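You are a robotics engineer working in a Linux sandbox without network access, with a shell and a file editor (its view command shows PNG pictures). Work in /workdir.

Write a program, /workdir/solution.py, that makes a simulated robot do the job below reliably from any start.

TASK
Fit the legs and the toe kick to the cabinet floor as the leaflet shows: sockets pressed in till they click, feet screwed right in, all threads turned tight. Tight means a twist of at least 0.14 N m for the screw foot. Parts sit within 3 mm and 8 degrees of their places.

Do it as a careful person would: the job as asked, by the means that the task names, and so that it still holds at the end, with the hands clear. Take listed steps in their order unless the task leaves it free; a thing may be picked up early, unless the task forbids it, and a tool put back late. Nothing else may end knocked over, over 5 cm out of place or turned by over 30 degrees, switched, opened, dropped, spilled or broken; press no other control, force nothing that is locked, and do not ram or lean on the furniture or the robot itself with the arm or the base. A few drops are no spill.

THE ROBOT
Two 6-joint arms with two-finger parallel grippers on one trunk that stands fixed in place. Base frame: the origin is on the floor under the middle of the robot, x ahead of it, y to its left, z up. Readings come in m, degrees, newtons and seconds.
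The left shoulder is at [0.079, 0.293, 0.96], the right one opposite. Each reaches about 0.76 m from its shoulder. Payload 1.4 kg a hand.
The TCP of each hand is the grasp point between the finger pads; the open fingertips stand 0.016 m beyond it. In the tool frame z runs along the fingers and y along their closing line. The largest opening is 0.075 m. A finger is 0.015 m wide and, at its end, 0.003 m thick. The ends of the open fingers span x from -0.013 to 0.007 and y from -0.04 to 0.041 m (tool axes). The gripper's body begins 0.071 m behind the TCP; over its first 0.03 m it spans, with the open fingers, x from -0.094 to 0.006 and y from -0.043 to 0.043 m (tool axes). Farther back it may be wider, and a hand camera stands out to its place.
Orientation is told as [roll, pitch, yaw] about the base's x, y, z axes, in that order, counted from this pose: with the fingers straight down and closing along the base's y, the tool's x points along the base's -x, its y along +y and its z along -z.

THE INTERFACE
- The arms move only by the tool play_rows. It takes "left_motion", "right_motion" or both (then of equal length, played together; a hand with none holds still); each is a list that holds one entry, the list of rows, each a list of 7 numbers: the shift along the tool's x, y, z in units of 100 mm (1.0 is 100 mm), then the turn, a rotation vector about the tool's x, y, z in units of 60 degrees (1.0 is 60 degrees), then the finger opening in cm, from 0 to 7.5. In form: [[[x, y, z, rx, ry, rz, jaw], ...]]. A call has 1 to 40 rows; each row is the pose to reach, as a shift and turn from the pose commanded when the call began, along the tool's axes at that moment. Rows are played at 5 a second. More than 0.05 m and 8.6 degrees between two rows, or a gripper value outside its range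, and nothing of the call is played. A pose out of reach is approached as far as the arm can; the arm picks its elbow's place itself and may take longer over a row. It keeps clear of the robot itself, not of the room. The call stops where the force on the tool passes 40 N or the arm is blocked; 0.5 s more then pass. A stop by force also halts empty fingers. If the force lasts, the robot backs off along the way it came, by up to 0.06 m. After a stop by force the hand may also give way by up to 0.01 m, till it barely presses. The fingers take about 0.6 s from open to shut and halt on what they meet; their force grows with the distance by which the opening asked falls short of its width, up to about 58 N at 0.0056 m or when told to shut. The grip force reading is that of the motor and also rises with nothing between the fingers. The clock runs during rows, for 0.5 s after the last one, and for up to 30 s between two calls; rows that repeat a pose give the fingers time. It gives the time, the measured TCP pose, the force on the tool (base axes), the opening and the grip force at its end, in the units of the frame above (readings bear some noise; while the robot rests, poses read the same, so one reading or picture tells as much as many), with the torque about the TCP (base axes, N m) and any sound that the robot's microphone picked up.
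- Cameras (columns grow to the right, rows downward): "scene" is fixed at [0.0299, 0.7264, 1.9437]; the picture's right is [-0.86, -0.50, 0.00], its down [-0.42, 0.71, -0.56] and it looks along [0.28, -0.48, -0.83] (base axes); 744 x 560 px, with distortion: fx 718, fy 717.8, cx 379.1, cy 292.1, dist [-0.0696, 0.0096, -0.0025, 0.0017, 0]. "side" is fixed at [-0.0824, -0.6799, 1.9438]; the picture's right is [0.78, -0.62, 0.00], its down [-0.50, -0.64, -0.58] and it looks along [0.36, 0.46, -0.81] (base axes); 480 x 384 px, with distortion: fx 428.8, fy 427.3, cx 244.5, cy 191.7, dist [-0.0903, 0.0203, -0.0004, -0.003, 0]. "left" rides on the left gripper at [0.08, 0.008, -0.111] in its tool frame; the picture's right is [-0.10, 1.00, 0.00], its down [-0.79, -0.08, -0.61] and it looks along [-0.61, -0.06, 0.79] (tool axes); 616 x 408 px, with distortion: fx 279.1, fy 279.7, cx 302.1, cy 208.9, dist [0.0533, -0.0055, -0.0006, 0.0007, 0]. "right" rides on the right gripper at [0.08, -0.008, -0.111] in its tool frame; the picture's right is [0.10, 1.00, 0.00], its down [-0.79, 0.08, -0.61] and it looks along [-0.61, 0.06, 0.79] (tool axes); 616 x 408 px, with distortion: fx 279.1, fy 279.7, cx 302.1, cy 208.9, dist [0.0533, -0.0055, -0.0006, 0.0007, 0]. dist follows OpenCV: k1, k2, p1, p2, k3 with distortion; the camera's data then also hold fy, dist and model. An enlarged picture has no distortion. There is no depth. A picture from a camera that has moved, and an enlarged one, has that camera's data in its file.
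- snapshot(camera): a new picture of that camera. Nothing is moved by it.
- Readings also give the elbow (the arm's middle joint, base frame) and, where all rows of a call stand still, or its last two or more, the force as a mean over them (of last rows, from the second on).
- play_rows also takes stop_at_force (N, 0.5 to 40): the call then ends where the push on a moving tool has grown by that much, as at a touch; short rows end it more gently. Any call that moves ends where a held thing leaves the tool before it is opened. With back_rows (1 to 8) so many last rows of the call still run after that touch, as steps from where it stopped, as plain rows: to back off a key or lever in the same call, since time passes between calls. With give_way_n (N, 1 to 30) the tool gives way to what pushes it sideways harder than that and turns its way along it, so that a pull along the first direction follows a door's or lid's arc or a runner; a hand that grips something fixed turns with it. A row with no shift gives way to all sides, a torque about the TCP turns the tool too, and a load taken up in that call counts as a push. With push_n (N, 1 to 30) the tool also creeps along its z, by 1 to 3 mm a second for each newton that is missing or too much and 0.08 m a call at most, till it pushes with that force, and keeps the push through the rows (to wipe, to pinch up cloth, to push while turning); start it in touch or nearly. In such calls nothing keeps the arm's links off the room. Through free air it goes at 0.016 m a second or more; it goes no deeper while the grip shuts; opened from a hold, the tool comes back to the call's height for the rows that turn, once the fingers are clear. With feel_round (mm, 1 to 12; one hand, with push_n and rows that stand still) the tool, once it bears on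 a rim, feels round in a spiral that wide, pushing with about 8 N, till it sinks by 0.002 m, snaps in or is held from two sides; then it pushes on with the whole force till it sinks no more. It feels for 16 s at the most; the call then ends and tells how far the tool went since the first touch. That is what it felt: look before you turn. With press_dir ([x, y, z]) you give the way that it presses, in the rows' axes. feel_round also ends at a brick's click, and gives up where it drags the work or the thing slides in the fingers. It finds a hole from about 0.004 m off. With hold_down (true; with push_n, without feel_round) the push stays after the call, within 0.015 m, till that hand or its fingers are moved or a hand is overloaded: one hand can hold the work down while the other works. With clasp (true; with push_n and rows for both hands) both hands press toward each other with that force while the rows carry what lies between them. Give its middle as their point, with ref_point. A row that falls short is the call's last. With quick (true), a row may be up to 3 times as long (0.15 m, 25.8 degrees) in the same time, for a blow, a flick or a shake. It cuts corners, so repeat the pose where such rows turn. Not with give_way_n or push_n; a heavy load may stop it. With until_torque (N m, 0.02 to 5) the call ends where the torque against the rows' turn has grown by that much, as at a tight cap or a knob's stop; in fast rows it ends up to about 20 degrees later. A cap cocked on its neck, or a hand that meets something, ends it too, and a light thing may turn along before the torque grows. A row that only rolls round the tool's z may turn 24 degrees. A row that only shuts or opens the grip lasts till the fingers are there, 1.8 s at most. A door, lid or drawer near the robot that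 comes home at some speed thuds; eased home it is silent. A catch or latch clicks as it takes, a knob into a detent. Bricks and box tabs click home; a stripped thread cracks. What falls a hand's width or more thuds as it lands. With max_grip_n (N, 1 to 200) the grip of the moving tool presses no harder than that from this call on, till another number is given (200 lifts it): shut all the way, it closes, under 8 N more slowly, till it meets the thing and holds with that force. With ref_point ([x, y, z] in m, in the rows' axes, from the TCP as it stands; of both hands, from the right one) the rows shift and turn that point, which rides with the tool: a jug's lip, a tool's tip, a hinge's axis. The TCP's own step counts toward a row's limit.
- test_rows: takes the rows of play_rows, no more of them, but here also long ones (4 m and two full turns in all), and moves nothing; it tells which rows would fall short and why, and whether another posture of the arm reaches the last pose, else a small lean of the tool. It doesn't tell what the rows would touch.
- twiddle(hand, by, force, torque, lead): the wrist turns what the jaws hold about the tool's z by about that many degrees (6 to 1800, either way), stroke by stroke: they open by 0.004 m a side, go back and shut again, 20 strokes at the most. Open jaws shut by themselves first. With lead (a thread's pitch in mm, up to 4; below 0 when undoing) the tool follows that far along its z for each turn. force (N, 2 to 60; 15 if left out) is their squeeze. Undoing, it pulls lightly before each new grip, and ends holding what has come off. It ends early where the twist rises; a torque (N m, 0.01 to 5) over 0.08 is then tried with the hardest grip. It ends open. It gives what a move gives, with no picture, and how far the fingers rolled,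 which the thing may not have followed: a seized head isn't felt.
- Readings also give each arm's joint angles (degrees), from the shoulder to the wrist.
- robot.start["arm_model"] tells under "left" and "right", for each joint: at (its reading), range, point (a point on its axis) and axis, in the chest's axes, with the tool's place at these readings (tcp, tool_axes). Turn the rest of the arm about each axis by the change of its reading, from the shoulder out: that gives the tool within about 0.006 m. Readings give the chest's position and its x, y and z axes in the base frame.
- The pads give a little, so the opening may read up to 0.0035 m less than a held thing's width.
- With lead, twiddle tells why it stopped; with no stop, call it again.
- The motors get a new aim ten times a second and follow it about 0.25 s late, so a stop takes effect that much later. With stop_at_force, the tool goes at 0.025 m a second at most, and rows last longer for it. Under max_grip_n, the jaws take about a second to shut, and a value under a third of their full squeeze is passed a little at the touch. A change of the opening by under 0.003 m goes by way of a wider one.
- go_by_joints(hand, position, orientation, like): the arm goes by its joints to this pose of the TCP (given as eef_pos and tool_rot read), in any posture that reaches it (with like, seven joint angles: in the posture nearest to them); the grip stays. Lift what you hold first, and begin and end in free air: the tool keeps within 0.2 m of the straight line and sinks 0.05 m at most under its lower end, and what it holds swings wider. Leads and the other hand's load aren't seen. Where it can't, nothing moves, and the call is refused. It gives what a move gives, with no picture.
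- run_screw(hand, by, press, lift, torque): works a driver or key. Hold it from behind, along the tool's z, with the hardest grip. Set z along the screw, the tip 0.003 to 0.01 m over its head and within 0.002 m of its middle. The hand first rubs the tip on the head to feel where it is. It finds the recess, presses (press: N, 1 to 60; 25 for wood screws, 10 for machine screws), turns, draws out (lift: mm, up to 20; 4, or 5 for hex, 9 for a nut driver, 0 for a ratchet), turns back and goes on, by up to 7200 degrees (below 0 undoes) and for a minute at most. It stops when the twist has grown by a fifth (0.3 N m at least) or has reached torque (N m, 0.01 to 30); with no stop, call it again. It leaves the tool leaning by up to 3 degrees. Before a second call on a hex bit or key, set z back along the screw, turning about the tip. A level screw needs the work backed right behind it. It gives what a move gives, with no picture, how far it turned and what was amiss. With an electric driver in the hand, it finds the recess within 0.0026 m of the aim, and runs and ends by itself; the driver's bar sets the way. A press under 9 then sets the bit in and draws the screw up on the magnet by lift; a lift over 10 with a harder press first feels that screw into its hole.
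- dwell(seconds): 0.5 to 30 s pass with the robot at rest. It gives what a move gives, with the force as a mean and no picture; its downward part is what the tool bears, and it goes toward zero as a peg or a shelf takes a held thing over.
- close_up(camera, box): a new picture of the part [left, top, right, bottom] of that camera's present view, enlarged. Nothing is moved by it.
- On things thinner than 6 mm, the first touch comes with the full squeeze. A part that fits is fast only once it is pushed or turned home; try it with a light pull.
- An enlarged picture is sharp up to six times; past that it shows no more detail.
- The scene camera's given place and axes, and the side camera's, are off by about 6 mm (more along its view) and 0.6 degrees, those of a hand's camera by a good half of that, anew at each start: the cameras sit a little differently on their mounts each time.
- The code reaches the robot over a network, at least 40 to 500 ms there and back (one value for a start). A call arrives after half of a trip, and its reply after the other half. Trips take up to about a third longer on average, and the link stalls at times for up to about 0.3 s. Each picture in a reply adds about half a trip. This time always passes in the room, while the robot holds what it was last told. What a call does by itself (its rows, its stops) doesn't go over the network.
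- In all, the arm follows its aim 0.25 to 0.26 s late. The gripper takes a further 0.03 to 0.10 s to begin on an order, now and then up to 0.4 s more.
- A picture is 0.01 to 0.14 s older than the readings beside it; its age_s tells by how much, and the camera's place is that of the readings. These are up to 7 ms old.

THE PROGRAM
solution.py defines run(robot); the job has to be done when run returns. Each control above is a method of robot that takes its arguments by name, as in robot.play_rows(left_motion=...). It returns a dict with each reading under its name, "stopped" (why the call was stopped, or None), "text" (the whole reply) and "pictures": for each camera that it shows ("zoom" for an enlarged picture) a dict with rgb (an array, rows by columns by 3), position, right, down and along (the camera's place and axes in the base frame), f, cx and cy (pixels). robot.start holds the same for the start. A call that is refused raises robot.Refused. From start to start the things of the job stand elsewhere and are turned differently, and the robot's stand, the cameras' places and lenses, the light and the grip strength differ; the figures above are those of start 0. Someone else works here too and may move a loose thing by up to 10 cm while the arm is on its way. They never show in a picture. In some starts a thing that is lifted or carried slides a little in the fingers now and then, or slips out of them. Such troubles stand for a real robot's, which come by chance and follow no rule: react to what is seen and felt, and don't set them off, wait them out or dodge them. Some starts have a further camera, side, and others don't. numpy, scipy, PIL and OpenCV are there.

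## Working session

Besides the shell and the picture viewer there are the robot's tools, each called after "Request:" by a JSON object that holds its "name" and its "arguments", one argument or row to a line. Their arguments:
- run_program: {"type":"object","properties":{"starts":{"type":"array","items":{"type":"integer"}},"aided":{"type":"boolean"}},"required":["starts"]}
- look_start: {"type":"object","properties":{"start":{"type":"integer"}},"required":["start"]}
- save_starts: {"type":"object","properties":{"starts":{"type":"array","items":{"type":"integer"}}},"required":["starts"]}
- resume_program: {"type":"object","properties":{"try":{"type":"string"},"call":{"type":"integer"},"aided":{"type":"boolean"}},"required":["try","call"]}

Start 0 reads:
time_s: 0.0
left_eef_pos: [0.3497, 0.1846, 0.9591]
left_tool_rot: [-0.5, -0.3, 0.0]
left_force: [1.3, -0.5, -1.1]
left_torque: [0.01, 0.0, 0.03]
left_finger_gap: 0.0749
left_finger_force: 0.1
left_joint angles: [18.9, 17.5, 0.0, 89.0, 73.1, 89.7, 18.9]
left_elbow: [0.1538, 0.268, 1.2121]
right_eef_pos: [0.2829, -0.4349, 0.9575]
right_tool_rot: [-0.7, 0.2, -0.3]
right_force: [0.1, 0.1, -0.2]
right_torque: [-0.01, 0.0, 0.01]
right_finger_gap: 0.0749
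right_finger_force: 0.0
right_joint angles: [-26.4, 6.0, 0.0, 103.4, 70.4, 90.7, -26.2]
right_elbow: [0.1028, -0.3211, 1.223]
chest position: [-0.0001, 0.0001, 0.9598]
chest axes: [[1.0, 0.0, 0.0], [0.0, 1.0, 0.0], [0.0, 0.0, 1.0]]
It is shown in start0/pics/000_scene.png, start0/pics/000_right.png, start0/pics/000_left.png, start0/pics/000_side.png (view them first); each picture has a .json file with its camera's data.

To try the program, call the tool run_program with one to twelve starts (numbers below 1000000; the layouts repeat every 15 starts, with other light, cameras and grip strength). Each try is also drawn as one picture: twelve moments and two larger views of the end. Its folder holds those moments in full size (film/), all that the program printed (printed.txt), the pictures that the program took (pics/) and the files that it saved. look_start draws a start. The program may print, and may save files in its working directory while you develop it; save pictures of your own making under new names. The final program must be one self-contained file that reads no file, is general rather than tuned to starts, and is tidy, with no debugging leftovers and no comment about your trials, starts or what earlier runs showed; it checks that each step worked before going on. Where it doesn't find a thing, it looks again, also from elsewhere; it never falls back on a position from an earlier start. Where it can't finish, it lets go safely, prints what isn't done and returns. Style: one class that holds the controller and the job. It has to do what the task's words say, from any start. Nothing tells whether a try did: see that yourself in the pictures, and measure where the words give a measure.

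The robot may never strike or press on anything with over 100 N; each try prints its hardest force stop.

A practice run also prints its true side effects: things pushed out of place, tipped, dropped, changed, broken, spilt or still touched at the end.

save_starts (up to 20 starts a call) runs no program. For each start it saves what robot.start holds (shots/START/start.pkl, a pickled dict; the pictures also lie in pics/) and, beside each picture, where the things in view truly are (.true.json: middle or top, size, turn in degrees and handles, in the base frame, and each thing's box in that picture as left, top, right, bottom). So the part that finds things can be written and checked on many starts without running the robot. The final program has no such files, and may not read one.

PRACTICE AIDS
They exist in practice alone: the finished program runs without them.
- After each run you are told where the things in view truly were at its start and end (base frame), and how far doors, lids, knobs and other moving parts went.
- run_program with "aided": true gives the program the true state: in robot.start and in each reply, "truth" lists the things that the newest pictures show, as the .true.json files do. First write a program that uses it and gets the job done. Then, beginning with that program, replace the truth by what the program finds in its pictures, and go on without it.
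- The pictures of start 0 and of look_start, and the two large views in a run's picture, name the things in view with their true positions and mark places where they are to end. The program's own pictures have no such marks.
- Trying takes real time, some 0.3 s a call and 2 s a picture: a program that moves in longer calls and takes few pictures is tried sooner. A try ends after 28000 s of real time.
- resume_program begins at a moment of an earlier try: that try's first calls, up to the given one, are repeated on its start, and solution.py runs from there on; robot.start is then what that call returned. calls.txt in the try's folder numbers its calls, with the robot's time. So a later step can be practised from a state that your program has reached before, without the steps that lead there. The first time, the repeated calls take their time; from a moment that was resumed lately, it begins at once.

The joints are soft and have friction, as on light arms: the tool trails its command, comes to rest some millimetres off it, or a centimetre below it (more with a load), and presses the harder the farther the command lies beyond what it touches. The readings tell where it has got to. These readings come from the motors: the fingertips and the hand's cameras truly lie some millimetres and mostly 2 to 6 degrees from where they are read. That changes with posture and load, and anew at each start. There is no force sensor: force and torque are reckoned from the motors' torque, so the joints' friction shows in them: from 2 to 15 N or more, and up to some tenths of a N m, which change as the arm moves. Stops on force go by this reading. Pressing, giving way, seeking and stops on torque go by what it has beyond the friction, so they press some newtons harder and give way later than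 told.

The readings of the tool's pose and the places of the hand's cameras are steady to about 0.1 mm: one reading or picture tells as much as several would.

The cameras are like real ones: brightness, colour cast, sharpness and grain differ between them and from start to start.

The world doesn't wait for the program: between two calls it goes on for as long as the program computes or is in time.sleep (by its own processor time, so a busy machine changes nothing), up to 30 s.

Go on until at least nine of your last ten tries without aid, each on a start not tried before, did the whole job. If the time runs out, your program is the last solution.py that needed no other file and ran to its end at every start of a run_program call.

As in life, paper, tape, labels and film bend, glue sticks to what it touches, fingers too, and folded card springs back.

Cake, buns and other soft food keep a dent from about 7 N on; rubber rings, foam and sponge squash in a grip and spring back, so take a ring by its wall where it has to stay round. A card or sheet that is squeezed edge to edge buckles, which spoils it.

```bash
cd /workdir; ls -laR . | head -50; cat start0/pics/*.json; nproc; free -g; python3 -c "import cv2, numpy, scipy, sys; print(cv2.__version__, numpy.__version__, scipy.__version__, sys.version)"
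```

```text
.:
total 16
drwxr-xr-x  4 agent agent 4096 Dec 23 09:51 .
drwxr-xr-x 22 root  root  4096 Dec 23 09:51 ..
drwxr-xr-x  2 agent agent 4096 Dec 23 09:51 pics
drwxr-xr-x  3 agent agent 4096 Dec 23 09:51 start0

./pics:
total 8
drwxr-xr-x 2 agent agent 4096 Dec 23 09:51 .
drwxr-xr-x 4 agent agent 4096 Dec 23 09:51 ..

./start0:
total 12
drwxr-xr-x 3 agent agent 4096 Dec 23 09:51 .
drwxr-xr-x 4 agent agent 4096 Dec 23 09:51 ..
drwxr-xr-x 2 agent agent 4096 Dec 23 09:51 pics

./start0/pics:
total 1672
drwxr-xr-x 2 agent agent   4096 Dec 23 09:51 .
drwxr-xr-x 3 agent agent   4096 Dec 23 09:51 ..
-rw-r--r-- 1 agent agent    279 Jan  1  1970 000_left.json
-rw-r--r-- 1 agent agent 401409 Jan  1  1970 000_left.png
-rw-r--r-- 1 agent agent    279 Jan  1  1970 000_right.json
-rw-r--r-- 1 agent agent 303399 Jan  1  1970 000_right.png
-rw-r--r-- 1 agent agent    277 Jan  1  1970 000_scene.json
-rw-r--r-- 1 agent agent 629775 Jan  1  1970 000_scene.png
-rw-r--r-- 1 agent agent    278 Jan  1  1970 000_side.json
-rw-r--r-- 1 agent agent 343050 Jan  1  1970 000_side.png
{"position": [0.2687, 0.1931, 1.0699], "right": [0.0974, 0.9952, -0.0073], "down": [0.7842, -0.0722, 0.6162], "along": [0.6128, -0.0657, -0.7875], "f": 279.1, "cx": 302.1, "cy": 208.9, "fy": 279.7, "dist": [0.0533, -0.0055, -0.0006, 0.0007, 0], "model": "radial", "age_s": 0.022}{"position": [0.2026, -0.4413, 1.0687], "right": [-0.0923, 0.9956, -0.0119], "down": [0.7901, 0.0805, 0.6076], "along": [0.6059, 0.0467, -0.7942], "f": 279.1, "cx": 302.1, "cy": 208.9, "fy": 279.7, "dist": [0.0533, -0.0055, -0.0006, 0.0007, 0], "model": "radial", "age_s": 0.049}{"position": [0.0299, 0.7264, 1.9437], "right": [-0.8632, -0.5048, 0.0], "down": [-0.4182, 0.715, -0.5602], "along": [0.2828, -0.4836, -0.8283], "f": 718.0, "cx": 379.1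, "cy": 292.1, "fy": 717.8, "dist": [-0.0696, 0.0096, -0.0025, 0.0017, 0], "model": "radial", "age_s": 0.064}{"position": [-0.0824, -0.6799, 1.9438], "right": [0.7847, -0.6199, 0.0], "down": [-0.5048, -0.639, -0.5804], "along": [0.3598, 0.4554, -0.8143], "f": 428.8, "cx": 244.5, "cy": 191.7, "fy": 427.3, "dist": [-0.0903, 0.0203, -0.0004, -0.003, 0], "model": "radial", "age_s": 0.123}2
               total        used        free      shared  buff/cache   available
Mem:               3           0           3           0           0           3
Swap:              0           0           0
4.12.0 2.3.5 1.16.1 3.13.15 (main, Aug  5 2026, 12:25:43) [GCC 15.3.0]
```

View /workdir/start0/pics/000_scene.png

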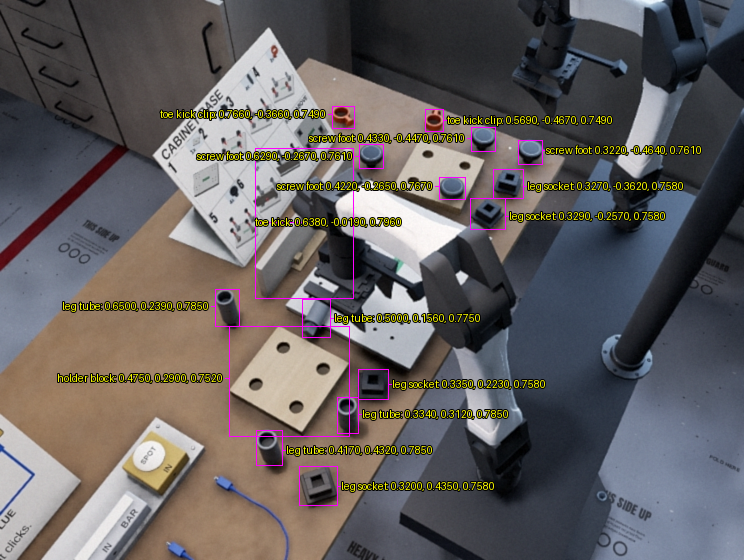

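View /workdir/start0/pics/000_right.png

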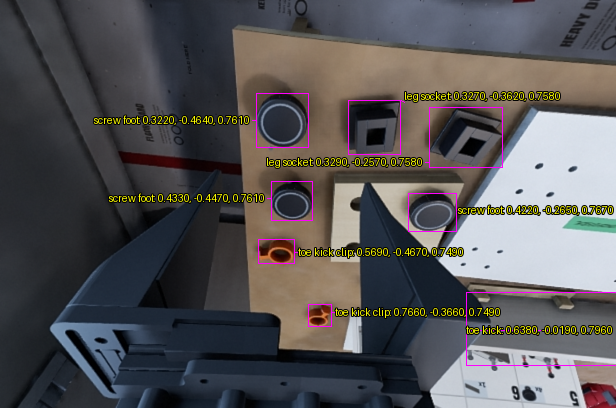

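View /workdir/start0/pics/000_left.png

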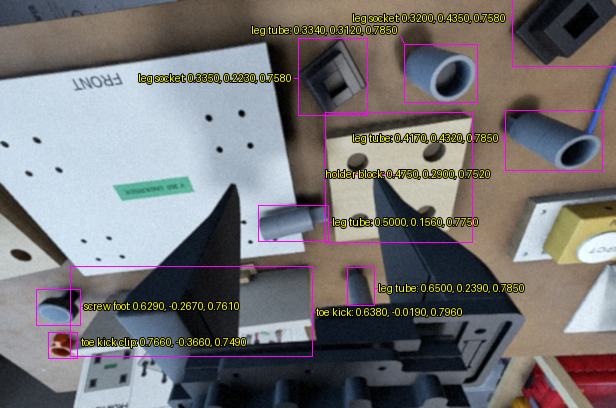

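View /workdir/start0/pics/000_side.png

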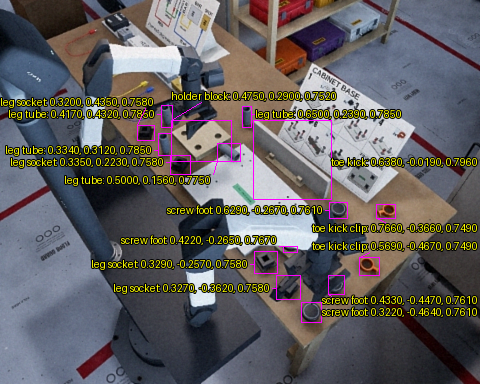

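Request:
{"name": "save_starts", "arguments": {
  "starts": [0,1,2,3,4,5,6,7,8,9,10,11,12,13,14]
}}

```text
shots/0: start.pkl, pics/000_scene.true.json, pics/000_right.true.json, pics/000_left.true.json, pics/000_side.true.json
shots/1: start.pkl, pics/000_scene.true.json, pics/000_right.true.json, pics/000_left.true.json, pics/000_side.true.json
shots/2: start.pkl, pics/000_scene.true.json, pics/000_right.true.json, pics/000_left.true.json, pics/000_side.true.json
shots/3: start.pkl, pics/000_scene.true.json, pics/000_right.true.json, pics/000_left.true.json, pics/000_side.true.json
shots/4: start.pkl, pics/000_scene.true.json, pics/000_right.true.json, pics/000_left.true.json, pics/000_side.true.json
shots/5: start.pkl, pics/000_scene.true.json, pics/000_right.true.json, pics/000_left.true.json, pics/000_side.true.json
shots/6: start.pkl, pics/000_scene.true.json, pics/000_right.true.json, pics/000_left.true.json, pics/000_side.true.json
shots/7: start.pkl, pics/000_scene.true.json, pics/000_right.true.json, pics/000_left.true.json, pics/000_side.true.json
shots/8: start.pkl, pics/000_scene.true.json, pics/000_right.true.json, pics/000_left.true.json, pics/000_side.true.json
shots/9: start.pkl, pics/000_scene.true.json, pics/000_right.true.json, pics/000_left.true.json, pics/000_side.true.json
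shots/10: start.pkl, pics/000_scene.true.json, pics/000_right.true.json, pics/000_left.true.json, pics/000_side.true.json
shots/11: start.pkl, pics/000_scene.true.json, pics/000_right.true.json, pics/000_left.true.json, pics/000_side.true.json
shots/12: start.pkl, pics/000_scene.true.json, pics/000_right.true.json, pics/000_left.true.json, pics/000_side.true.json
shots/13: start.pkl, pics/000_scene.true.json, pics/000_right.true.json, pics/000_left.true.json, pics/000_side.true.json
shots/14: start.pkl, pics/000_scene.true.json, pics/000_right.true.json, pics/000_left.true.json, pics/000_side.true.json
```

```bash
cd /workdir; ls -R . | head -80
```

```text
.:
pics
shots
start0

./pics:

./shots:
0
1
10
11
12
13
14
2
3
4
5
6
7
8
9

./shots/0:
pics
start.pkl

./shots/0/pics:
000_left.json
000_left.png
000_left.true.json
000_right.json
000_right.png
000_right.true.json
000_scene.json
000_scene.png
000_scene.true.json
000_side.json
000_side.png
000_side.true.json

./shots/1:
pics
start.pkl

./shots/1/pics:
000_left.json
000_left.png
000_left.true.json
000_right.json
000_right.png
000_right.true.json
000_scene.json
000_scene.png
000_scene.true.json
000_side.json
000_side.png
000_side.true.json

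./shots/10:
pics
start.pkl

./shots/10/pics:
000_left.json
000_left.png
000_left.true.json
000_right.json
000_right.png
000_right.true.json
000_scene.json
000_scene.png
000_scene.true.json
000_side.json
000_side.png
000_side.true.json

./shots/11:
pics
```

```bash
cd /workdir; cat shots/0/pics/000_scene.true.json; echo; python3 -c "
import pickle
s=pickle.load(open('shots/0/start.pkl','rb'))
for k,v in s.items():
    if k=='pictures':
        for c,p in v.items():
            print(c,{a:(b if a!='rgb' else b.shape) for a,b in p.items()})
    else: print(k,':',v)
"; ls shots/*/pics/*side.png
```

```text
{"time_s": 0.0, "things": [{"name": "leg tube", "centre": [0.417, 0.432, 0.785], "size": [0.034, 0.034, 0.091], "yaw": -178.0, "tilt": 0, "foot_top_z": [0.74, 0.831], "box": [256, 430, 282, 465]}, {"name": "leg tube", "centre": [0.334, 0.312, 0.785], "size": [0.034, 0.034, 0.091], "yaw": 158.0, "tilt": 0, "foot_top_z": [0.74, 0.831], "box": [337, 397, 358, 433]}, {"name": "leg tube", "centre": [0.5, 0.156, 0.775], "size": [0.034, 0.034, 0.091], "yaw": 9.0, "tilt": 88, "foot_top_z": [0.749, 0.8], "box": [302, 299, 330, 337]}, {"name": "leg tube", "centre": [0.65, 0.239, 0.785], "size": [0.034, 0.034, 0.091], "yaw": -56.0, "tilt": 0, "foot_top_z": [0.74, 0.831], "box": [215, 289, 239, 326]}, {"name": "toe kick clip", "centre": [0.569, -0.467, 0.749], "size": [0.042, 0.058, 0.018], "yaw": 17.0, "tilt": 0, "foot_top_z": [0.74, 0.758], "box": [425, 109, 443, 131]}, {"name": "toe kick clip", "centre": [0.766, -0.366, 0.749], "size": [0.042, 0.058, 0.018], "yaw": -111.0, "tilt": 0, "foot_top_z": [0.74, 0.758], "box": [332, 106, 354, 128]}, {"name": "toe kick", "centre": [0.638, -0.019, 0.796], "size": [0.36, 0.024, 0.1], "yaw": -87.0, "tilt": 0, "foot_top_z": [0.746, 0.846], "box":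 [255, 148, 353, 298]}, {"name": "leg socket", "centre": [0.329, -0.257, 0.758], "size": [0.054, 0.054, 0.037], "yaw": -100.0, "tilt": 0, "foot_top_z": [0.74, 0.777], "box": [470, 198, 505, 229]}, {"name": "screw foot", "centre": [0.422, -0.265, 0.767], "size": [0.054, 0.054, 0.042], "yaw": -83.0, "tilt": 0, "foot_top_z": [0.746, 0.788], "box": [439, 177, 465, 199]}, {"name": "leg socket", "centre": [0.335, 0.223, 0.758], "size": [0.054, 0.054, 0.037], "yaw": -62.0, "tilt": 0, "foot_top_z": [0.74, 0.777], "box": [358, 369, 388, 399]}, {"name": "screw foot", "centre": [0.629, -0.267, 0.761], "size": [0.054, 0.054, 0.042], "yaw": -59.0, "tilt": 0, "foot_top_z": [0.74, 0.782], "box": [359, 144, 383, 168]}, {"name": "leg socket", "centre": [0.327, -0.362, 0.758], "size": [0.054, 0.054, 0.037], "yaw": -79.0, "tilt": 0, "foot_top_z": [0.74, 0.777], "box": [493, 169, 523, 198]}, {"name": "screw foot", "centre": [0.433, -0.447, 0.761], "size": [0.054, 0.054, 0.042], "yaw": -29.0, "tilt": 0, "foot_top_z": [0.74, 0.782], "box": [471, 127, 495, 151]}, {"name": "leg socket", "centre": [0.32, 0.435, 0.758], "size": [0.054, 0.054, 0.037], "yaw": 139.0, "tilt": 0, "foot_top_z": [0.74, 0.777], "box": [299, 466, 337, 505]}, {"name": "screw foot", "centre": [0.322, -0.464, 0.761], "size": [0.054, 0.054, 0.042], "yaw": 142.0, "tilt": 0, "foot_top_z": [0.74, 0.782], "box": [518, 140, 542, 164]}, {"name": "holder block", "centre": [0.475, 0.29, 0.752], "size": [0.16, 0.16, 0.024], "yaw": -90.0, "tilt": 0, "foot_top_z": [0.74, 0.764], "box": [229, 326, 349, 436]}]}
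stopped : None
text : time_s: 0.0
left_eef_pos: [0.3497, 0.1846, 0.9591]
left_tool_rot: [-0.5, -0.3, 0.0]
left_force: [1.3, -0.5, -1.1]
left_torque: [0.01, 0.0, 0.03]
left_finger_gap: 0.0749
left_finger_force: 0.1
left_joint angles: [18.9, 17.5, 0.0, 89.0, 73.1, 89.7, 18.9]
left_elbow: [0.1538, 0.268, 1.2121]
right_eef_pos: [0.2829, -0.4349, 0.9575]
right_tool_rot: [-0.7, 0.2, -0.3]
right_force: [0.1, 0.1, -0.2]
right_torque: [-0.01, 0.0, 0.01]
right_finger_gap: 0.0749
right_finger_force: 0.0
right_joint angles: [-26.4, 6.0, 0.0, 103.4, 70.4, 90.7, -26.2]
right_elbow: [0.1028, -0.3211, 1.223]
chest position: [-0.0001, 0.0001, 0.9598]
chest axes: [[1.0, 0.0, 0.0], [0.0, 1.0, 0.0], [0.0, 0.0, 1.0]]
time_s : 0.0
left_eef_pos : [0.3497, 0.1846, 0.9591]
left_tool_rot : [-0.5, -0.3, 0.0]
left_force : [1.3, -0.5, -1.1]
left_torque : [0.01, 0.0, 0.03]
left_finger_gap : 0.0749
left_finger_force : 0.1
left_joint angles : [18.9, 17.5, 0.0, 89.0, 73.1, 89.7, 18.9]
left_elbow : [0.1538, 0.268, 1.2121]
right_eef_pos : [0.2829, -0.4349, 0.9575]
right_tool_rot : [-0.7, 0.2, -0.3]
right_force : [0.1, 0.1, -0.2]
right_torque : [-0.01, 0.0, 0.01]
right_finger_gap : 0.0749
right_finger_force : 0.0
right_joint angles : [-26.4, 6.0, 0.0, 103.4, 70.4, 90.7, -26.2]
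right_elbow : [0.1028, -0.3211, 1.223]
chest position : [-0.0001, 0.0001, 0.9598]
chest axes : [[1.0, 0.0, 0.0], [0.0, 1.0, 0.0], [0.0, 0.0, 1.0]]
scene {'position': array([0.0299, 0.7264, 1.9437]), 'right': array([-0.8632, -0.5048,  0.    ]), 'down': array([-0.4182,  0.715 , -0.5602]), 'along': array([ 0.2828, -0.4836, -0.8283]), 'f': 718.0, 'cx': 379.1, 'cy': 292.1, 'fy': 717.8, 'dist': array([-0.0696,  0.0096, -0.0025,  0.0017,  0.    ]), 'model': 'radial', 'age_s': 0.064, 'rgb': (560, 744, 3)}
right {'position': array([ 0.2026, -0.4413,  1.0687]), 'right': array([-0.0923,  0.9956, -0.0119]), 'down': array([0.7901, 0.0805, 0.6076]), 'along': array([ 0.6059,  0.0467, -0.7942]), 'f': 279.1, 'cx': 302.1, 'cy': 208.9, 'fy': 279.7, 'dist': array([ 0.0533, -0.0055, -0.0006,  0.0007,  0.    ]), 'model': 'radial', 'age_s': 0.049, 'rgb': (408, 616, 3)}
left {'position': array([0.2687, 0.1931, 1.0699]), 'right': array([ 0.0974,  0.9952, -0.0073]), 'down': array([ 0.7842, -0.0722,  0.6162]), 'along': array([ 0.6128, -0.0657, -0.7875]), 'f': 279.1, 'cx': 302.1, 'cy': 208.9, 'fy': 279.7, 'dist': array([ 0.0533, -0.0055, -0.0006,  0.0007,  0.    ]), 'model': 'radial', 'age_s': 0.022, 'rgb': (408, 616, 3)}
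side {'position': array([-0.0824, -0.6799,  1.9438]), 'right': array([ 0.7847, -0.6199,  0.    ]), 'down': array([-0.5048, -0.639 , -0.5804]), 'along': array([ 0.3598,  0.4554, -0.8143]), 'f': 428.8, 'cx': 244.5, 'cy': 191.7, 'fy': 427.3, 'dist': array([-0.0903,  0.0203, -0.0004, -0.003 ,  0.    ]), 'model': 'radial', 'age_s': 0.123, 'rgb': (384, 480, 3)}
arm_model : {'left': {'at': [18.91, 17.54, 0.0, 88.97, 73.08, 89.66, 18.92], 'range': [[-148.0, 173.0], [-88.0, 118.0], [0.0, 0.0], [2.0, 175.0], [-88.0, 88.0], [2.0, 178.0], [-118.0, 118.0]], 'point': [[0.06, 0.3, -0.0409], [0.0789, 0.2935, 0.0], [0.0789, 0.2935, 0.0], [0.1542, 0.2677, 0.2517], [0.3925, 0.186, 0.2396], [0.4304, 0.1731, 0.1659], [0.3932, 0.1856, 0.1303]], 'axis': [[0.0, 0.0, -1.0], [0.3241, 0.946, 0.0], [0.0, 0.0, 0.0], [0.3241, 0.946, 0.0], [0.3241, 0.946, 0.0], [0.946, -0.3241, 0.0072], [-0.0049, 0.0079, 1.0]], 'slides': [False, False, False, False, False, False, False], 'tcp': [0.3499, 0.1846, -0.0009], 'tool_axes': [[-1.0, -0.0002, -0.0049], [-0.0001, 1.0, -0.0079], [0.0049, -0.0079, -1.0]]}, 'right': {'at': [-26.44, 6.0, 0.0, 103.45, 70.44, 90.75, -26.15], 'range': [[-148.0, 173.0], [-88.0, 118.0], [0.0, 0.0], [2.0, 175.0], [-88.0, 88.0], [2.0, 178.0], [-118.0, 118.0]], 'point': [[0.06, -0.3, -0.0409], [0.0779, -0.3089, 0.0], [0.0779, -0.3089, 0.0], [0.1026, -0.3212, 0.2626], [0.3273, -0.4329, 0.2376], [0.3628, -0.4506, 0.1637], [0.3273, -0.4335, 0.1283]], 'axis': [[0.0, 0.0, 1.0], [0.4453, 0.8954, 0.0], [0.0, 0.0, 0.0], [0.4453, 0.8954, 0.0], [0.4453, 0.8954, 0.0], [-0.8954, 0.4453, -0.002], [-0.004, -0.0126, -0.9999]], 'slides': [False, False, False, False, False, False, False], 'tcp': [0.2828, -0.4349, -0.0025], 'tool_axes': [[-1.0, 0.0051, 0.004], [0.0051, 0.9999, -0.0126], [-0.004, -0.0126, -0.9999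]]}}
shots/0/pics/000_side.png
shots/1/pics/000_side.png
shots/10/pics/000_side.png
shots/11/pics/000_side.png
shots/12/pics/000_side.png
shots/13/pics/000_side.png
shots/14/pics/000_side.png
shots/2/pics/000_side.png
shots/3/pics/000_side.png
shots/4/pics/000_side.png
shots/5/pics/000_side.png
shots/6/pics/000_side.png
shots/7/pics/000_side.png
shots/8/pics/000_side.png
shots/9/pics/000_side.png
```

View /workdir/shots/0/pics/000_scene.png

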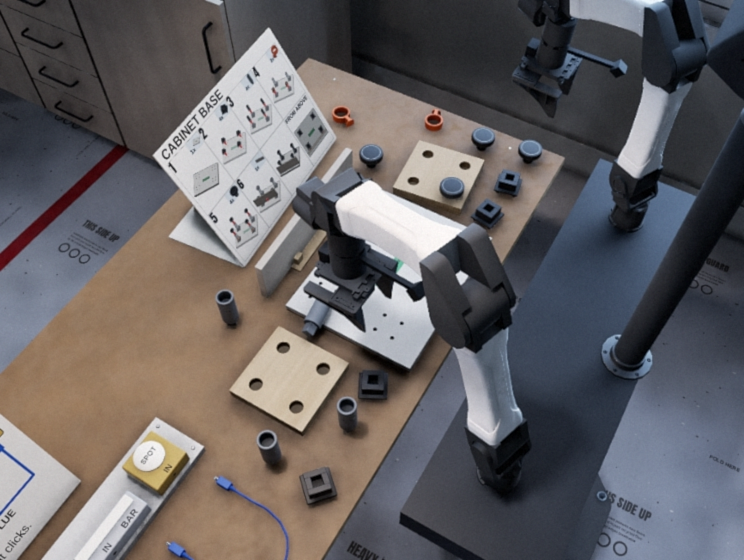

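```bash
cd /workdir; cat > solution.py <<'EOF'
import numpy as np
def run(robot):
    for cam, box in [("side",[300,55,425,210]),("side",[310,60,375,140]),("side",[355,80,420,160]),("side",[295,110,360,190]),("side",[335,130,400,210]),
                     ("scene",[150,20,345,270]),("scene",[210,280,410,520]),("scene",[320,90,560,240]),("scene",[240,140,440,380])]:
        r = robot.close_up(camera=cam, box=box)
        print(r["text"][:300], {k:(v if k!='rgb' else v.shape) for k,v in r["pictures"]["zoom"].items()})
EOF
python3 -c "
from PIL import Image
for part,(a,b) in enumerate([(1,7),(7,13),(13,15)]):
    W=Image.new('RGB',(744*3,560*2))
    for n,i in enumerate(range(a,b)):
        W.paste(Image.open(f'shots/{i}/pics/000_scene.png'),(744*(n%3),560*(n//3)))
    W.save(f'/tmp/m{part}.png')
"
```

```text
(no output)
```

Request:
{"name": "run_program", "arguments": {
  "starts": [0],
  "aided": true
}}

```text
start 0: the program ran to its end; ended at 1 s after 9 calls; force stops 0; side effects: none; picture: runs/002_start0/film.png
truly, at the start (base frame, m): leg tube middle [0.417, 0.432, 0.785], turned -178.0 degrees; leg tube middle [0.334, 0.312, 0.785], turned 158.0 degrees; leg tube middle [0.5, 0.156, 0.775], turned 9.0 degrees; leg tube middle [0.65, 0.239, 0.785], turned -56.0 degrees; toe kick clip middle [0.569, -0.467, 0.749], turned 17.0 degrees; toe kick clip middle [0.766, -0.366, 0.749], turned -111.0 degrees; toe kick middle [0.638, -0.019, 0.796], turned -87.0 degrees; leg socket middle [0.329, -0.257, 0.758], turned -100.0 degrees; screw foot middle [0.422, -0.265, 0.767], turned -83.0 degrees; leg socket middle [0.335, 0.223, 0.758], turned -62.0 degrees; screw foot middle [0.629, -0.267, 0.761], turned -59.0 degrees; leg socket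 middle [0.327, -0.362, 0.758], turned -79.0 degrees; screw foot middle [0.433, -0.447, 0.761], turned -29.0 degrees; leg socket middle [0.32, 0.435, 0.758], turned 139.0 degrees; screw foot middle [0.322, -0.464, 0.761], turned 142.0 degrees; holder block middle [0.475, 0.29, 0.752], turned -90.0 degrees
truly, at the end (base frame, m): leg tube middle [0.417, 0.432, 0.785], turned -178.0 degrees; leg tube middle [0.334, 0.312, 0.785], turned 158.0 degrees; leg tube middle [0.5, 0.156, 0.775], turned 9.0 degrees; leg tube middle [0.65, 0.239, 0.785], turned -56.0 degrees; toe kick clip middle [0.569, -0.467, 0.749], turned 17.0 degrees; toe kick clip middle [0.766, -0.366, 0.749], turned -111.0 degrees; toe kick middle [0.638, -0.019, 0.796], turned -87.0 degrees; leg socket middle [0.329, -0.257, 0.758], turned -100.0 degrees; screw foot middle [0.422, -0.265, 0.767], turned -83.0 degrees; leg socket middle [0.335, 0.223, 0.758], turned -62.0 degrees; screw foot middle [0.629, -0.267, 0.761], turned -59.0 degrees; leg socket middle [0.327, -0.362, 0.758], turned -79.0 degrees; screw foot middle [0.433, -0.447, 0.761], turned -29.0 degrees; leg socket middle [0.32, 0.435, 0.758], turned 139.0 degrees; screw foot middle [0.322, -0.464, 0.761], turned 142.0 degrees; holder block middle [0.475, 0.29, 0.752], turned -90.0 degrees
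x': -50.7, 'cy': 338.9, 'age_s': 0.09, 'rgb': (384, 480, 3)}
4.66 times; it has an f, cx and cy of its own {'position': array([-0.0824, -0.6799,  1.9438]), 'right': array([ 0.7847, -0.6199,  0.    ]), 'down': array([-0.5048, -0.639 , -0.5804]), 'along': array([ 0.3598,  0.4554, -0.8143]), 'f': 1996.2, 'cx': -223.3, 'cy': 626.5, 'age_s': 0.086, 'rgb': (384, 480, 3)}
4.65 times; it has an f, cx and cy of its own {'position': array([-0.0824, -0.6799,  1.9438]), 'right': array([ 0.7847, -0.6199,  0.    ]), 'down': array([-0.5048, -0.639 , -0.5804]), 'along': array([ 0.3598,  0.4554, -0.8143]), 'f': 1992.1, 'cx': -437.2, 'cy': 532.9, 'age_s': 0.072, 'rgb': (384, 480, 3)}
4.73 times; it has an f, cx and cy of its own {'position': array([-0.0824, -0.6799,  1.9438]), 'right': array([ 0.7847, -0.6199,  0.    ]), 'down': array([-0.5048, -0.639 , -0.5804]), 'along': array([ 0.3598,  0.4554, -0.8143]), 'f': 2027.5, 'cx': -156.2, 'cy': 392.0, 'age_s': 0.115, 'rgb': (384, 480, 3)}
4.71 times; it has an f, cx and cy of its own {'position': array([-0.0824, -0.6799,  1.9438]), 'right': array([ 0.7847, -0.6199,  0.    ]), 'down': array([-0.5048, -0.639 , -0.5804]), 'along': array([ 0.3598,  0.4554, -0.8143]), 'f': 2021.2, 'cx': -347.5, 'cy': 296.1, 'age_s': 0.102, 'rgb': (384, 480, 3)}
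2.22 times; it has an f, cx and cy of its own {'position': array([0.0299, 0.7264, 1.9437]), 'right': array([-0.8632, -0.5048,  0.    ]), 'down': array([-0.4182,  0.715 , -0.5602]), 'along': array([ 0.2828, -0.4836, -0.8283]), 'f': 1595.1, 'cx': 668.9, 'cy': 613.5, 'age_s': 0.116, 'rgb': (564, 744, 3)}
2.32 times; it has an f, cx and cy of its own {'position': array([0.0299, 0.7264, 1.9437]), 'right': array([-0.8632, -0.5048,  0.    ]), 'down': array([-0.4182,  0.715 , -0.5602]), 'along': array([ 0.2828, -0.4836, -0.8283]), 'f': 1664.5, 'cx': 534.7, 'cy': 28.0, 'age_s': 0.102, 'rgb': (564, 744, 3)}
3.08 times; it has an f, cx and cy of its own {'position': array([0.0299, 0.7264, 1.9437]), 'right': array([-0.8632, -0.5048,  0.    ]), 'down': array([-0.4182,  0.715 , -0.5602]), 'along': array([ 0.2828, -0.4836, -0.8283]), 'f': 2211.3, 'cx': 183.1, 'cy': 675.6, 'age_s': 0.099, 'rgb': (564, 744, 3)}
2.34 times; it has an f, cx and cy of its own {'position': array([0.0299, 0.7264, 1.9437]), 'right': array([-0.8632, -0.5048,  0.    ]), 'down': array([-0.4182,  0.715 , -0.5602]), 'along': array([ 0.2828, -0.4836, -0.8283]), 'f': 1679.9, 'cx': 464.3, 'cy': 357.5, 'age_s': 0.058, 'rgb': (564, 744, 3)}
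```

View /tmp/m0.png

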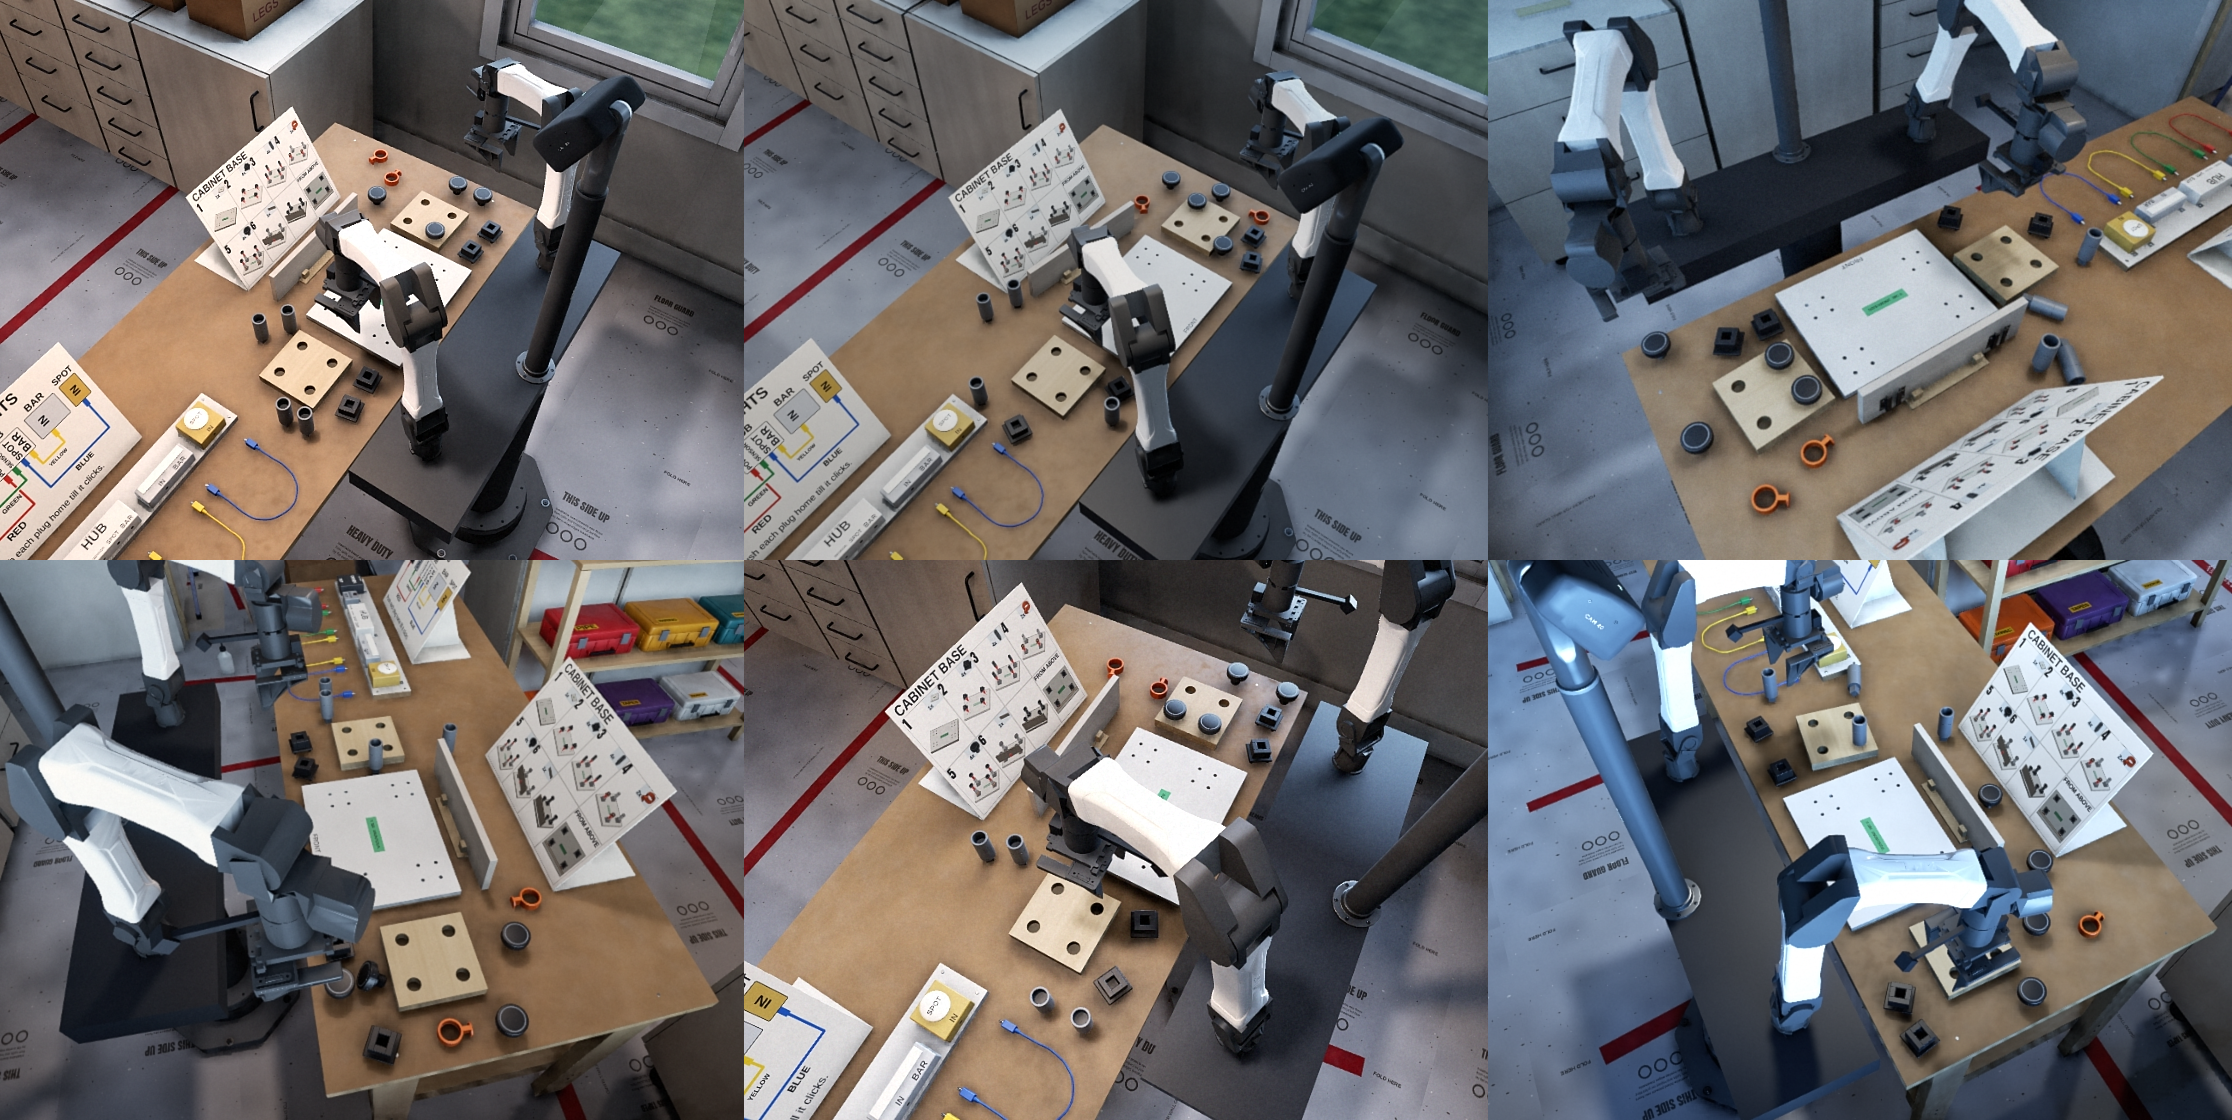

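```bash
cd /workdir; ls -R runs | head -60; cat runs/002_start0/calls.txt
```

```text
runs:
002_start0

runs/002_start0:
calls.txt
film
film.png
pics
printed.txt
solution.py

runs/002_start0/film:
00_0s.png
01_0s.png
02_0s.png
03_0s.png
04_0s.png
05_0s.png
06_1s.png
07_1s.png
08_1s.png
09_1s.png
10_1s.png
11_1s.png

runs/002_start0/pics:
000_left.json
000_left.png
000_right.json
000_right.png
000_scene.json
000_scene.png
000_side.json
000_side.png
001_zoom.json
001_zoom.png
002_zoom.json
002_zoom.png
003_zoom.json
003_zoom.png
004_zoom.json
004_zoom.png
005_zoom.json
005_zoom.png
006_zoom.json
006_zoom.png
007_zoom.json
007_zoom.png
008_zoom.json
008_zoom.png
009_zoom.json
009_zoom.png
1 0.1 s close_up
2 0.2 s close_up
3 0.3 s close_up
4 0.5 s close_up
5 0.6 s close_up
6 0.7 s close_up
7 0.8 s close_up
8 1.0 s close_up
9 1.1 s close_up
```

View /tmp/m1.png

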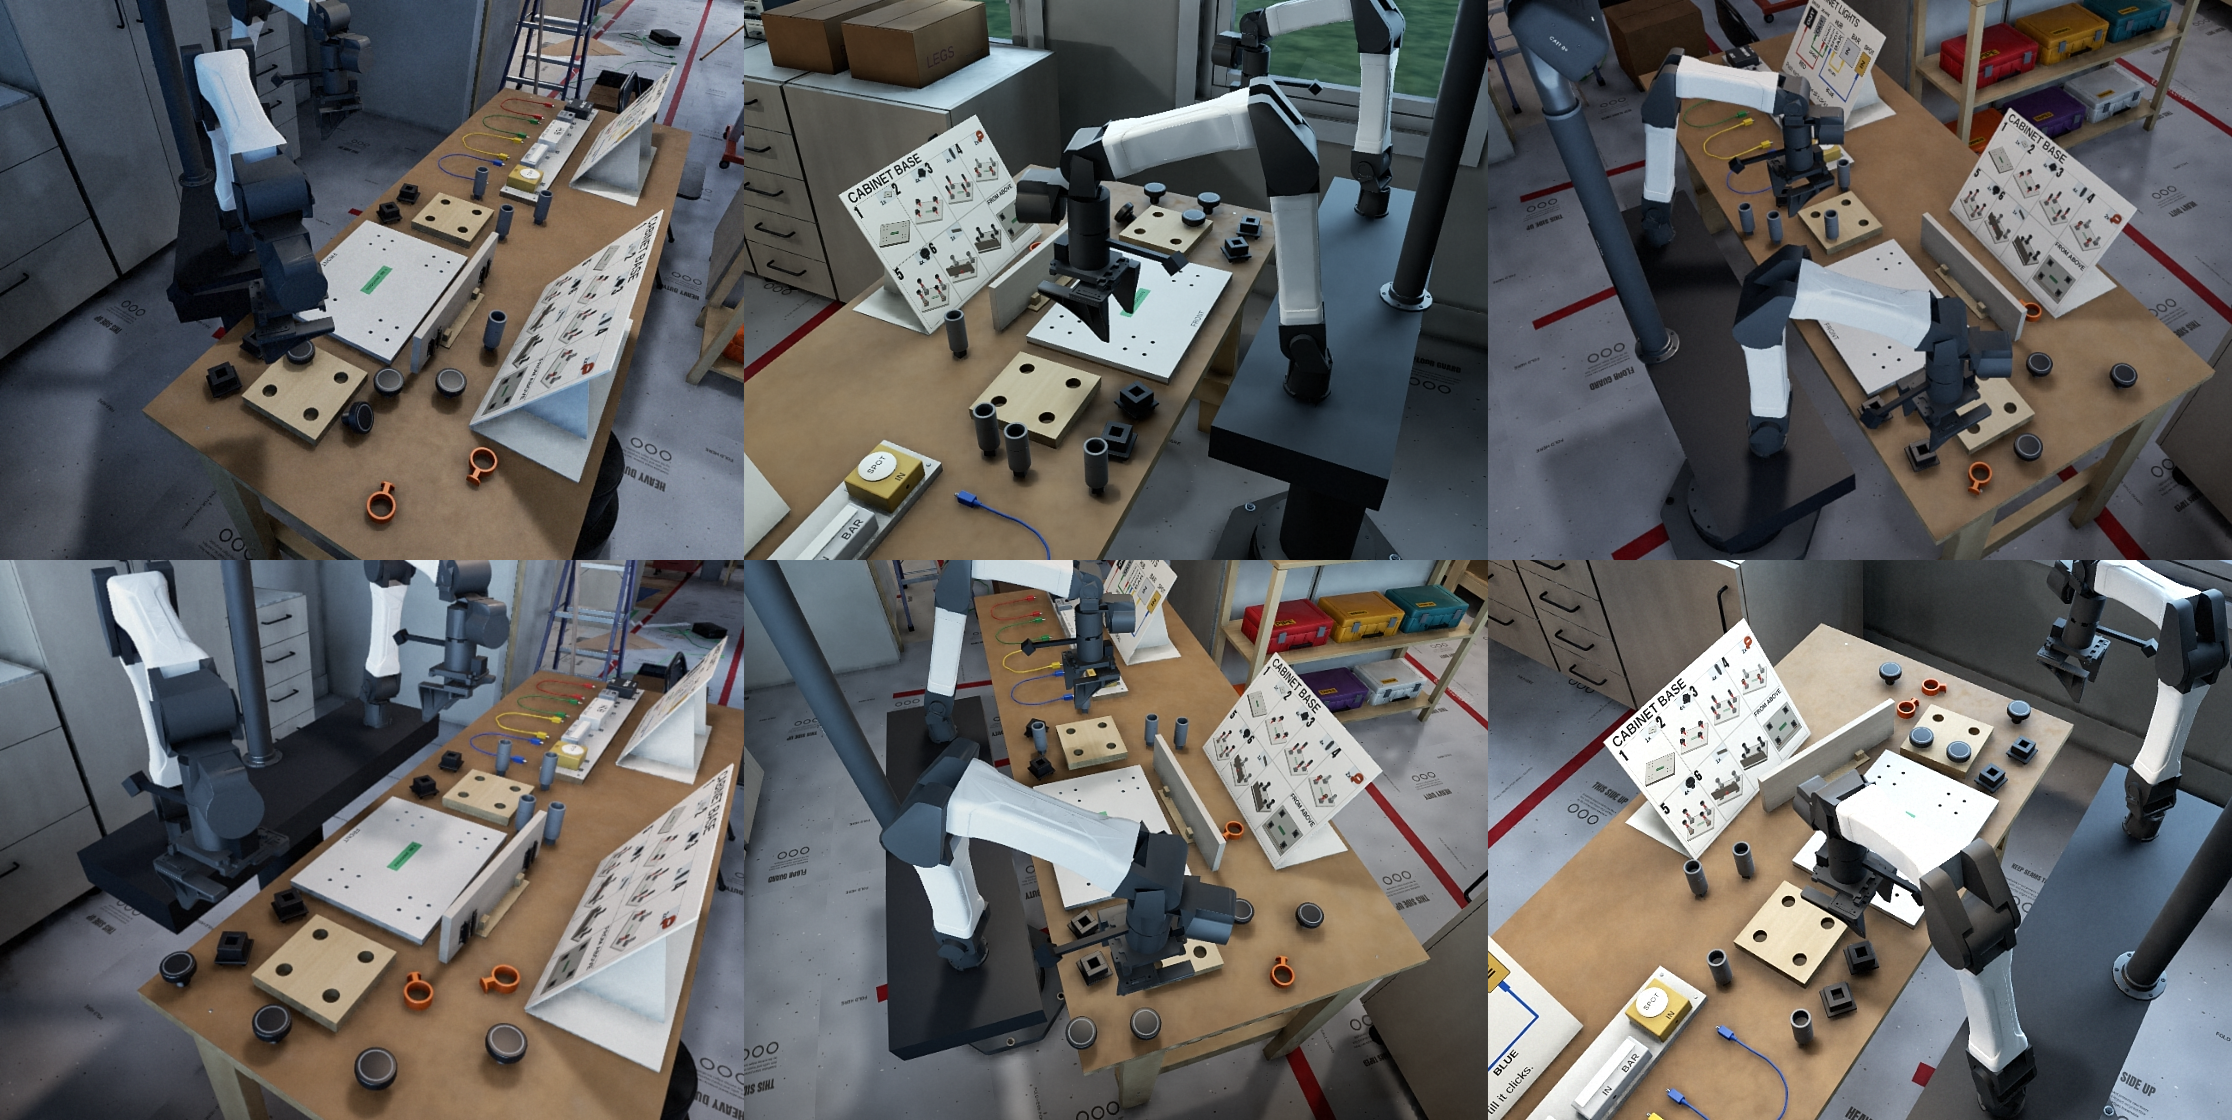

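```bash
cd /workdir; cat > solution.py <<'EOF'
import numpy as np
def run(robot):
    for cam, box in [("scene",[90,110,290,340]),("scene",[100,180,200,260]),("scene",[150,150,250,230]),("scene",[190,115,290,200]),("scene",[135,240,235,320]),("scene",[190,205,290,290])]:
        r = robot.close_up(camera=cam, box=box)
    # hand looks at the leaflet
    r = robot.go_by_joints(hand="right", position=[0.55,-0.05,1.0], orientation=[0,-25,0])
    print(r["text"])
    r = robot.go_by_joints(hand="left", position=[0.3,0.4,1.0], orientation=[0,0,0])
    print(r["text"])
    r = robot.snapshot(camera="right")
    for box in [[150,50,450,250],[160,60,300,160],[300,60,440,160],[160,150,300,250],[300,150,440,250]]:
        robot.close_up(camera="right", box=box)
    robot.snapshot(camera="scene")
EOF
```

```text
(no output)
```

Request:
{"name": "run_program", "arguments": {
  "starts": [8],
  "aided": true
}}

```text
start 8: the program crashed; ended at 1 s after 7 calls; force stops 0; side effects: none; picture: runs/003_start8/film.png
truly, at the start (base frame, m): leg tube middle [0.485, 0.517, 0.785], turned -68.0 degrees; leg tube middle [0.304, 0.512, 0.785], turned 38.0 degrees; leg tube middle [0.666, 0.34, 0.785], turned 170.0 degrees; leg tube middle [0.421, 0.533, 0.785], turned 103.0 degrees; toe kick clip middle [0.709, -0.015, 0.749], turned 179.0 degrees; toe kick clip middle [0.702, -0.199, 0.749], turned -177.0 degrees; toe kick middle [0.631, 0.078, 0.796], turned -94.0 degrees; leg socket middle [0.313, -0.192, 0.758], turned 38.0 degrees; screw foot middle [0.572, -0.353, 0.761], turned 37.0 degrees; leg socket middle [0.32, 0.331, 0.758], turned -113.0 degrees; screw foot middle [0.435, -0.25, 0.767], turned -95.0 degrees; leg socket middle [0.314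, -0.299, 0.758], turned -171.0 degrees; screw foot middle [0.588, -0.228, 0.759], turned -125.0 degrees; leg socket middle [0.312, 0.427, 0.758], turned -82.0 degrees; screw foot middle [0.434, -0.357, 0.761], turned 178.0 degrees; holder block middle [0.475, 0.39, 0.752], turned -90.0 degrees
truly, at the end (base frame, m): leg tube middle [0.485, 0.517, 0.785], turned -68.0 degrees; leg tube middle [0.304, 0.512, 0.785], turned 38.0 degrees; leg tube middle [0.666, 0.34, 0.785], turned 170.0 degrees; leg tube middle [0.421, 0.533, 0.785], turned 103.0 degrees; toe kick clip middle [0.709, -0.015, 0.749], turned 179.0 degrees; toe kick clip middle [0.702, -0.199, 0.749], turned -177.0 degrees; toe kick middle [0.631, 0.078, 0.796], turned -94.0 degrees; leg socket middle [0.313, -0.192, 0.758], turned 38.0 degrees; screw foot middle [0.572, -0.353, 0.761], turned 37.0 degrees; leg socket middle [0.32, 0.331, 0.758], turned -113.0 degrees; screw foot middle [0.435, -0.25, 0.767], turned -95.0 degrees; leg socket middle [0.314, -0.299, 0.758], turned -171.0 degrees; screw foot middle [0.588, -0.228, 0.759], turned -125.0 degrees; leg socket middle [0.312, 0.427, 0.758], turned -82.0 degrees; screw foot middle [0.434, -0.357, 0.761], turned 178.0 degrees; holder block middle [0.475, 0.39, 0.752], turned -90.0 degrees
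Traceback (most recent call last):
  File "solution.py", line 6, in run
    r = robot.go_by_joints(hand="right", position=[0.55,-0.05,1.0], orientation=[0,-25,0])
Refused: it found no way there; nothing moved
```

```bash
cd /workdir; cat > /tmp/mont.py <<'EOF'
import sys
from PIL import Image
out=sys.argv[1]; nc=int(sys.argv[2]); fs=sys.argv[3:]
ims=[Image.open(f).convert('RGB') for f in fs]
w=max(i.width for i in ims); h=max(i.height for i in ims)
W=Image.new('RGB',(w*nc,h*((len(ims)+nc-1)//nc)))
for n,i in enumerate(ims): W.paste(i,(w*(n%nc),h*(n//nc)))
W.save(out)
EOF
mkdir -p tools; cp /tmp/mont.py tools/; python3 tools/mont.py /tmp/a.png 3 runs/003_start8/pics/00[1-6]_zoom.png
```

```text
(no output)
```

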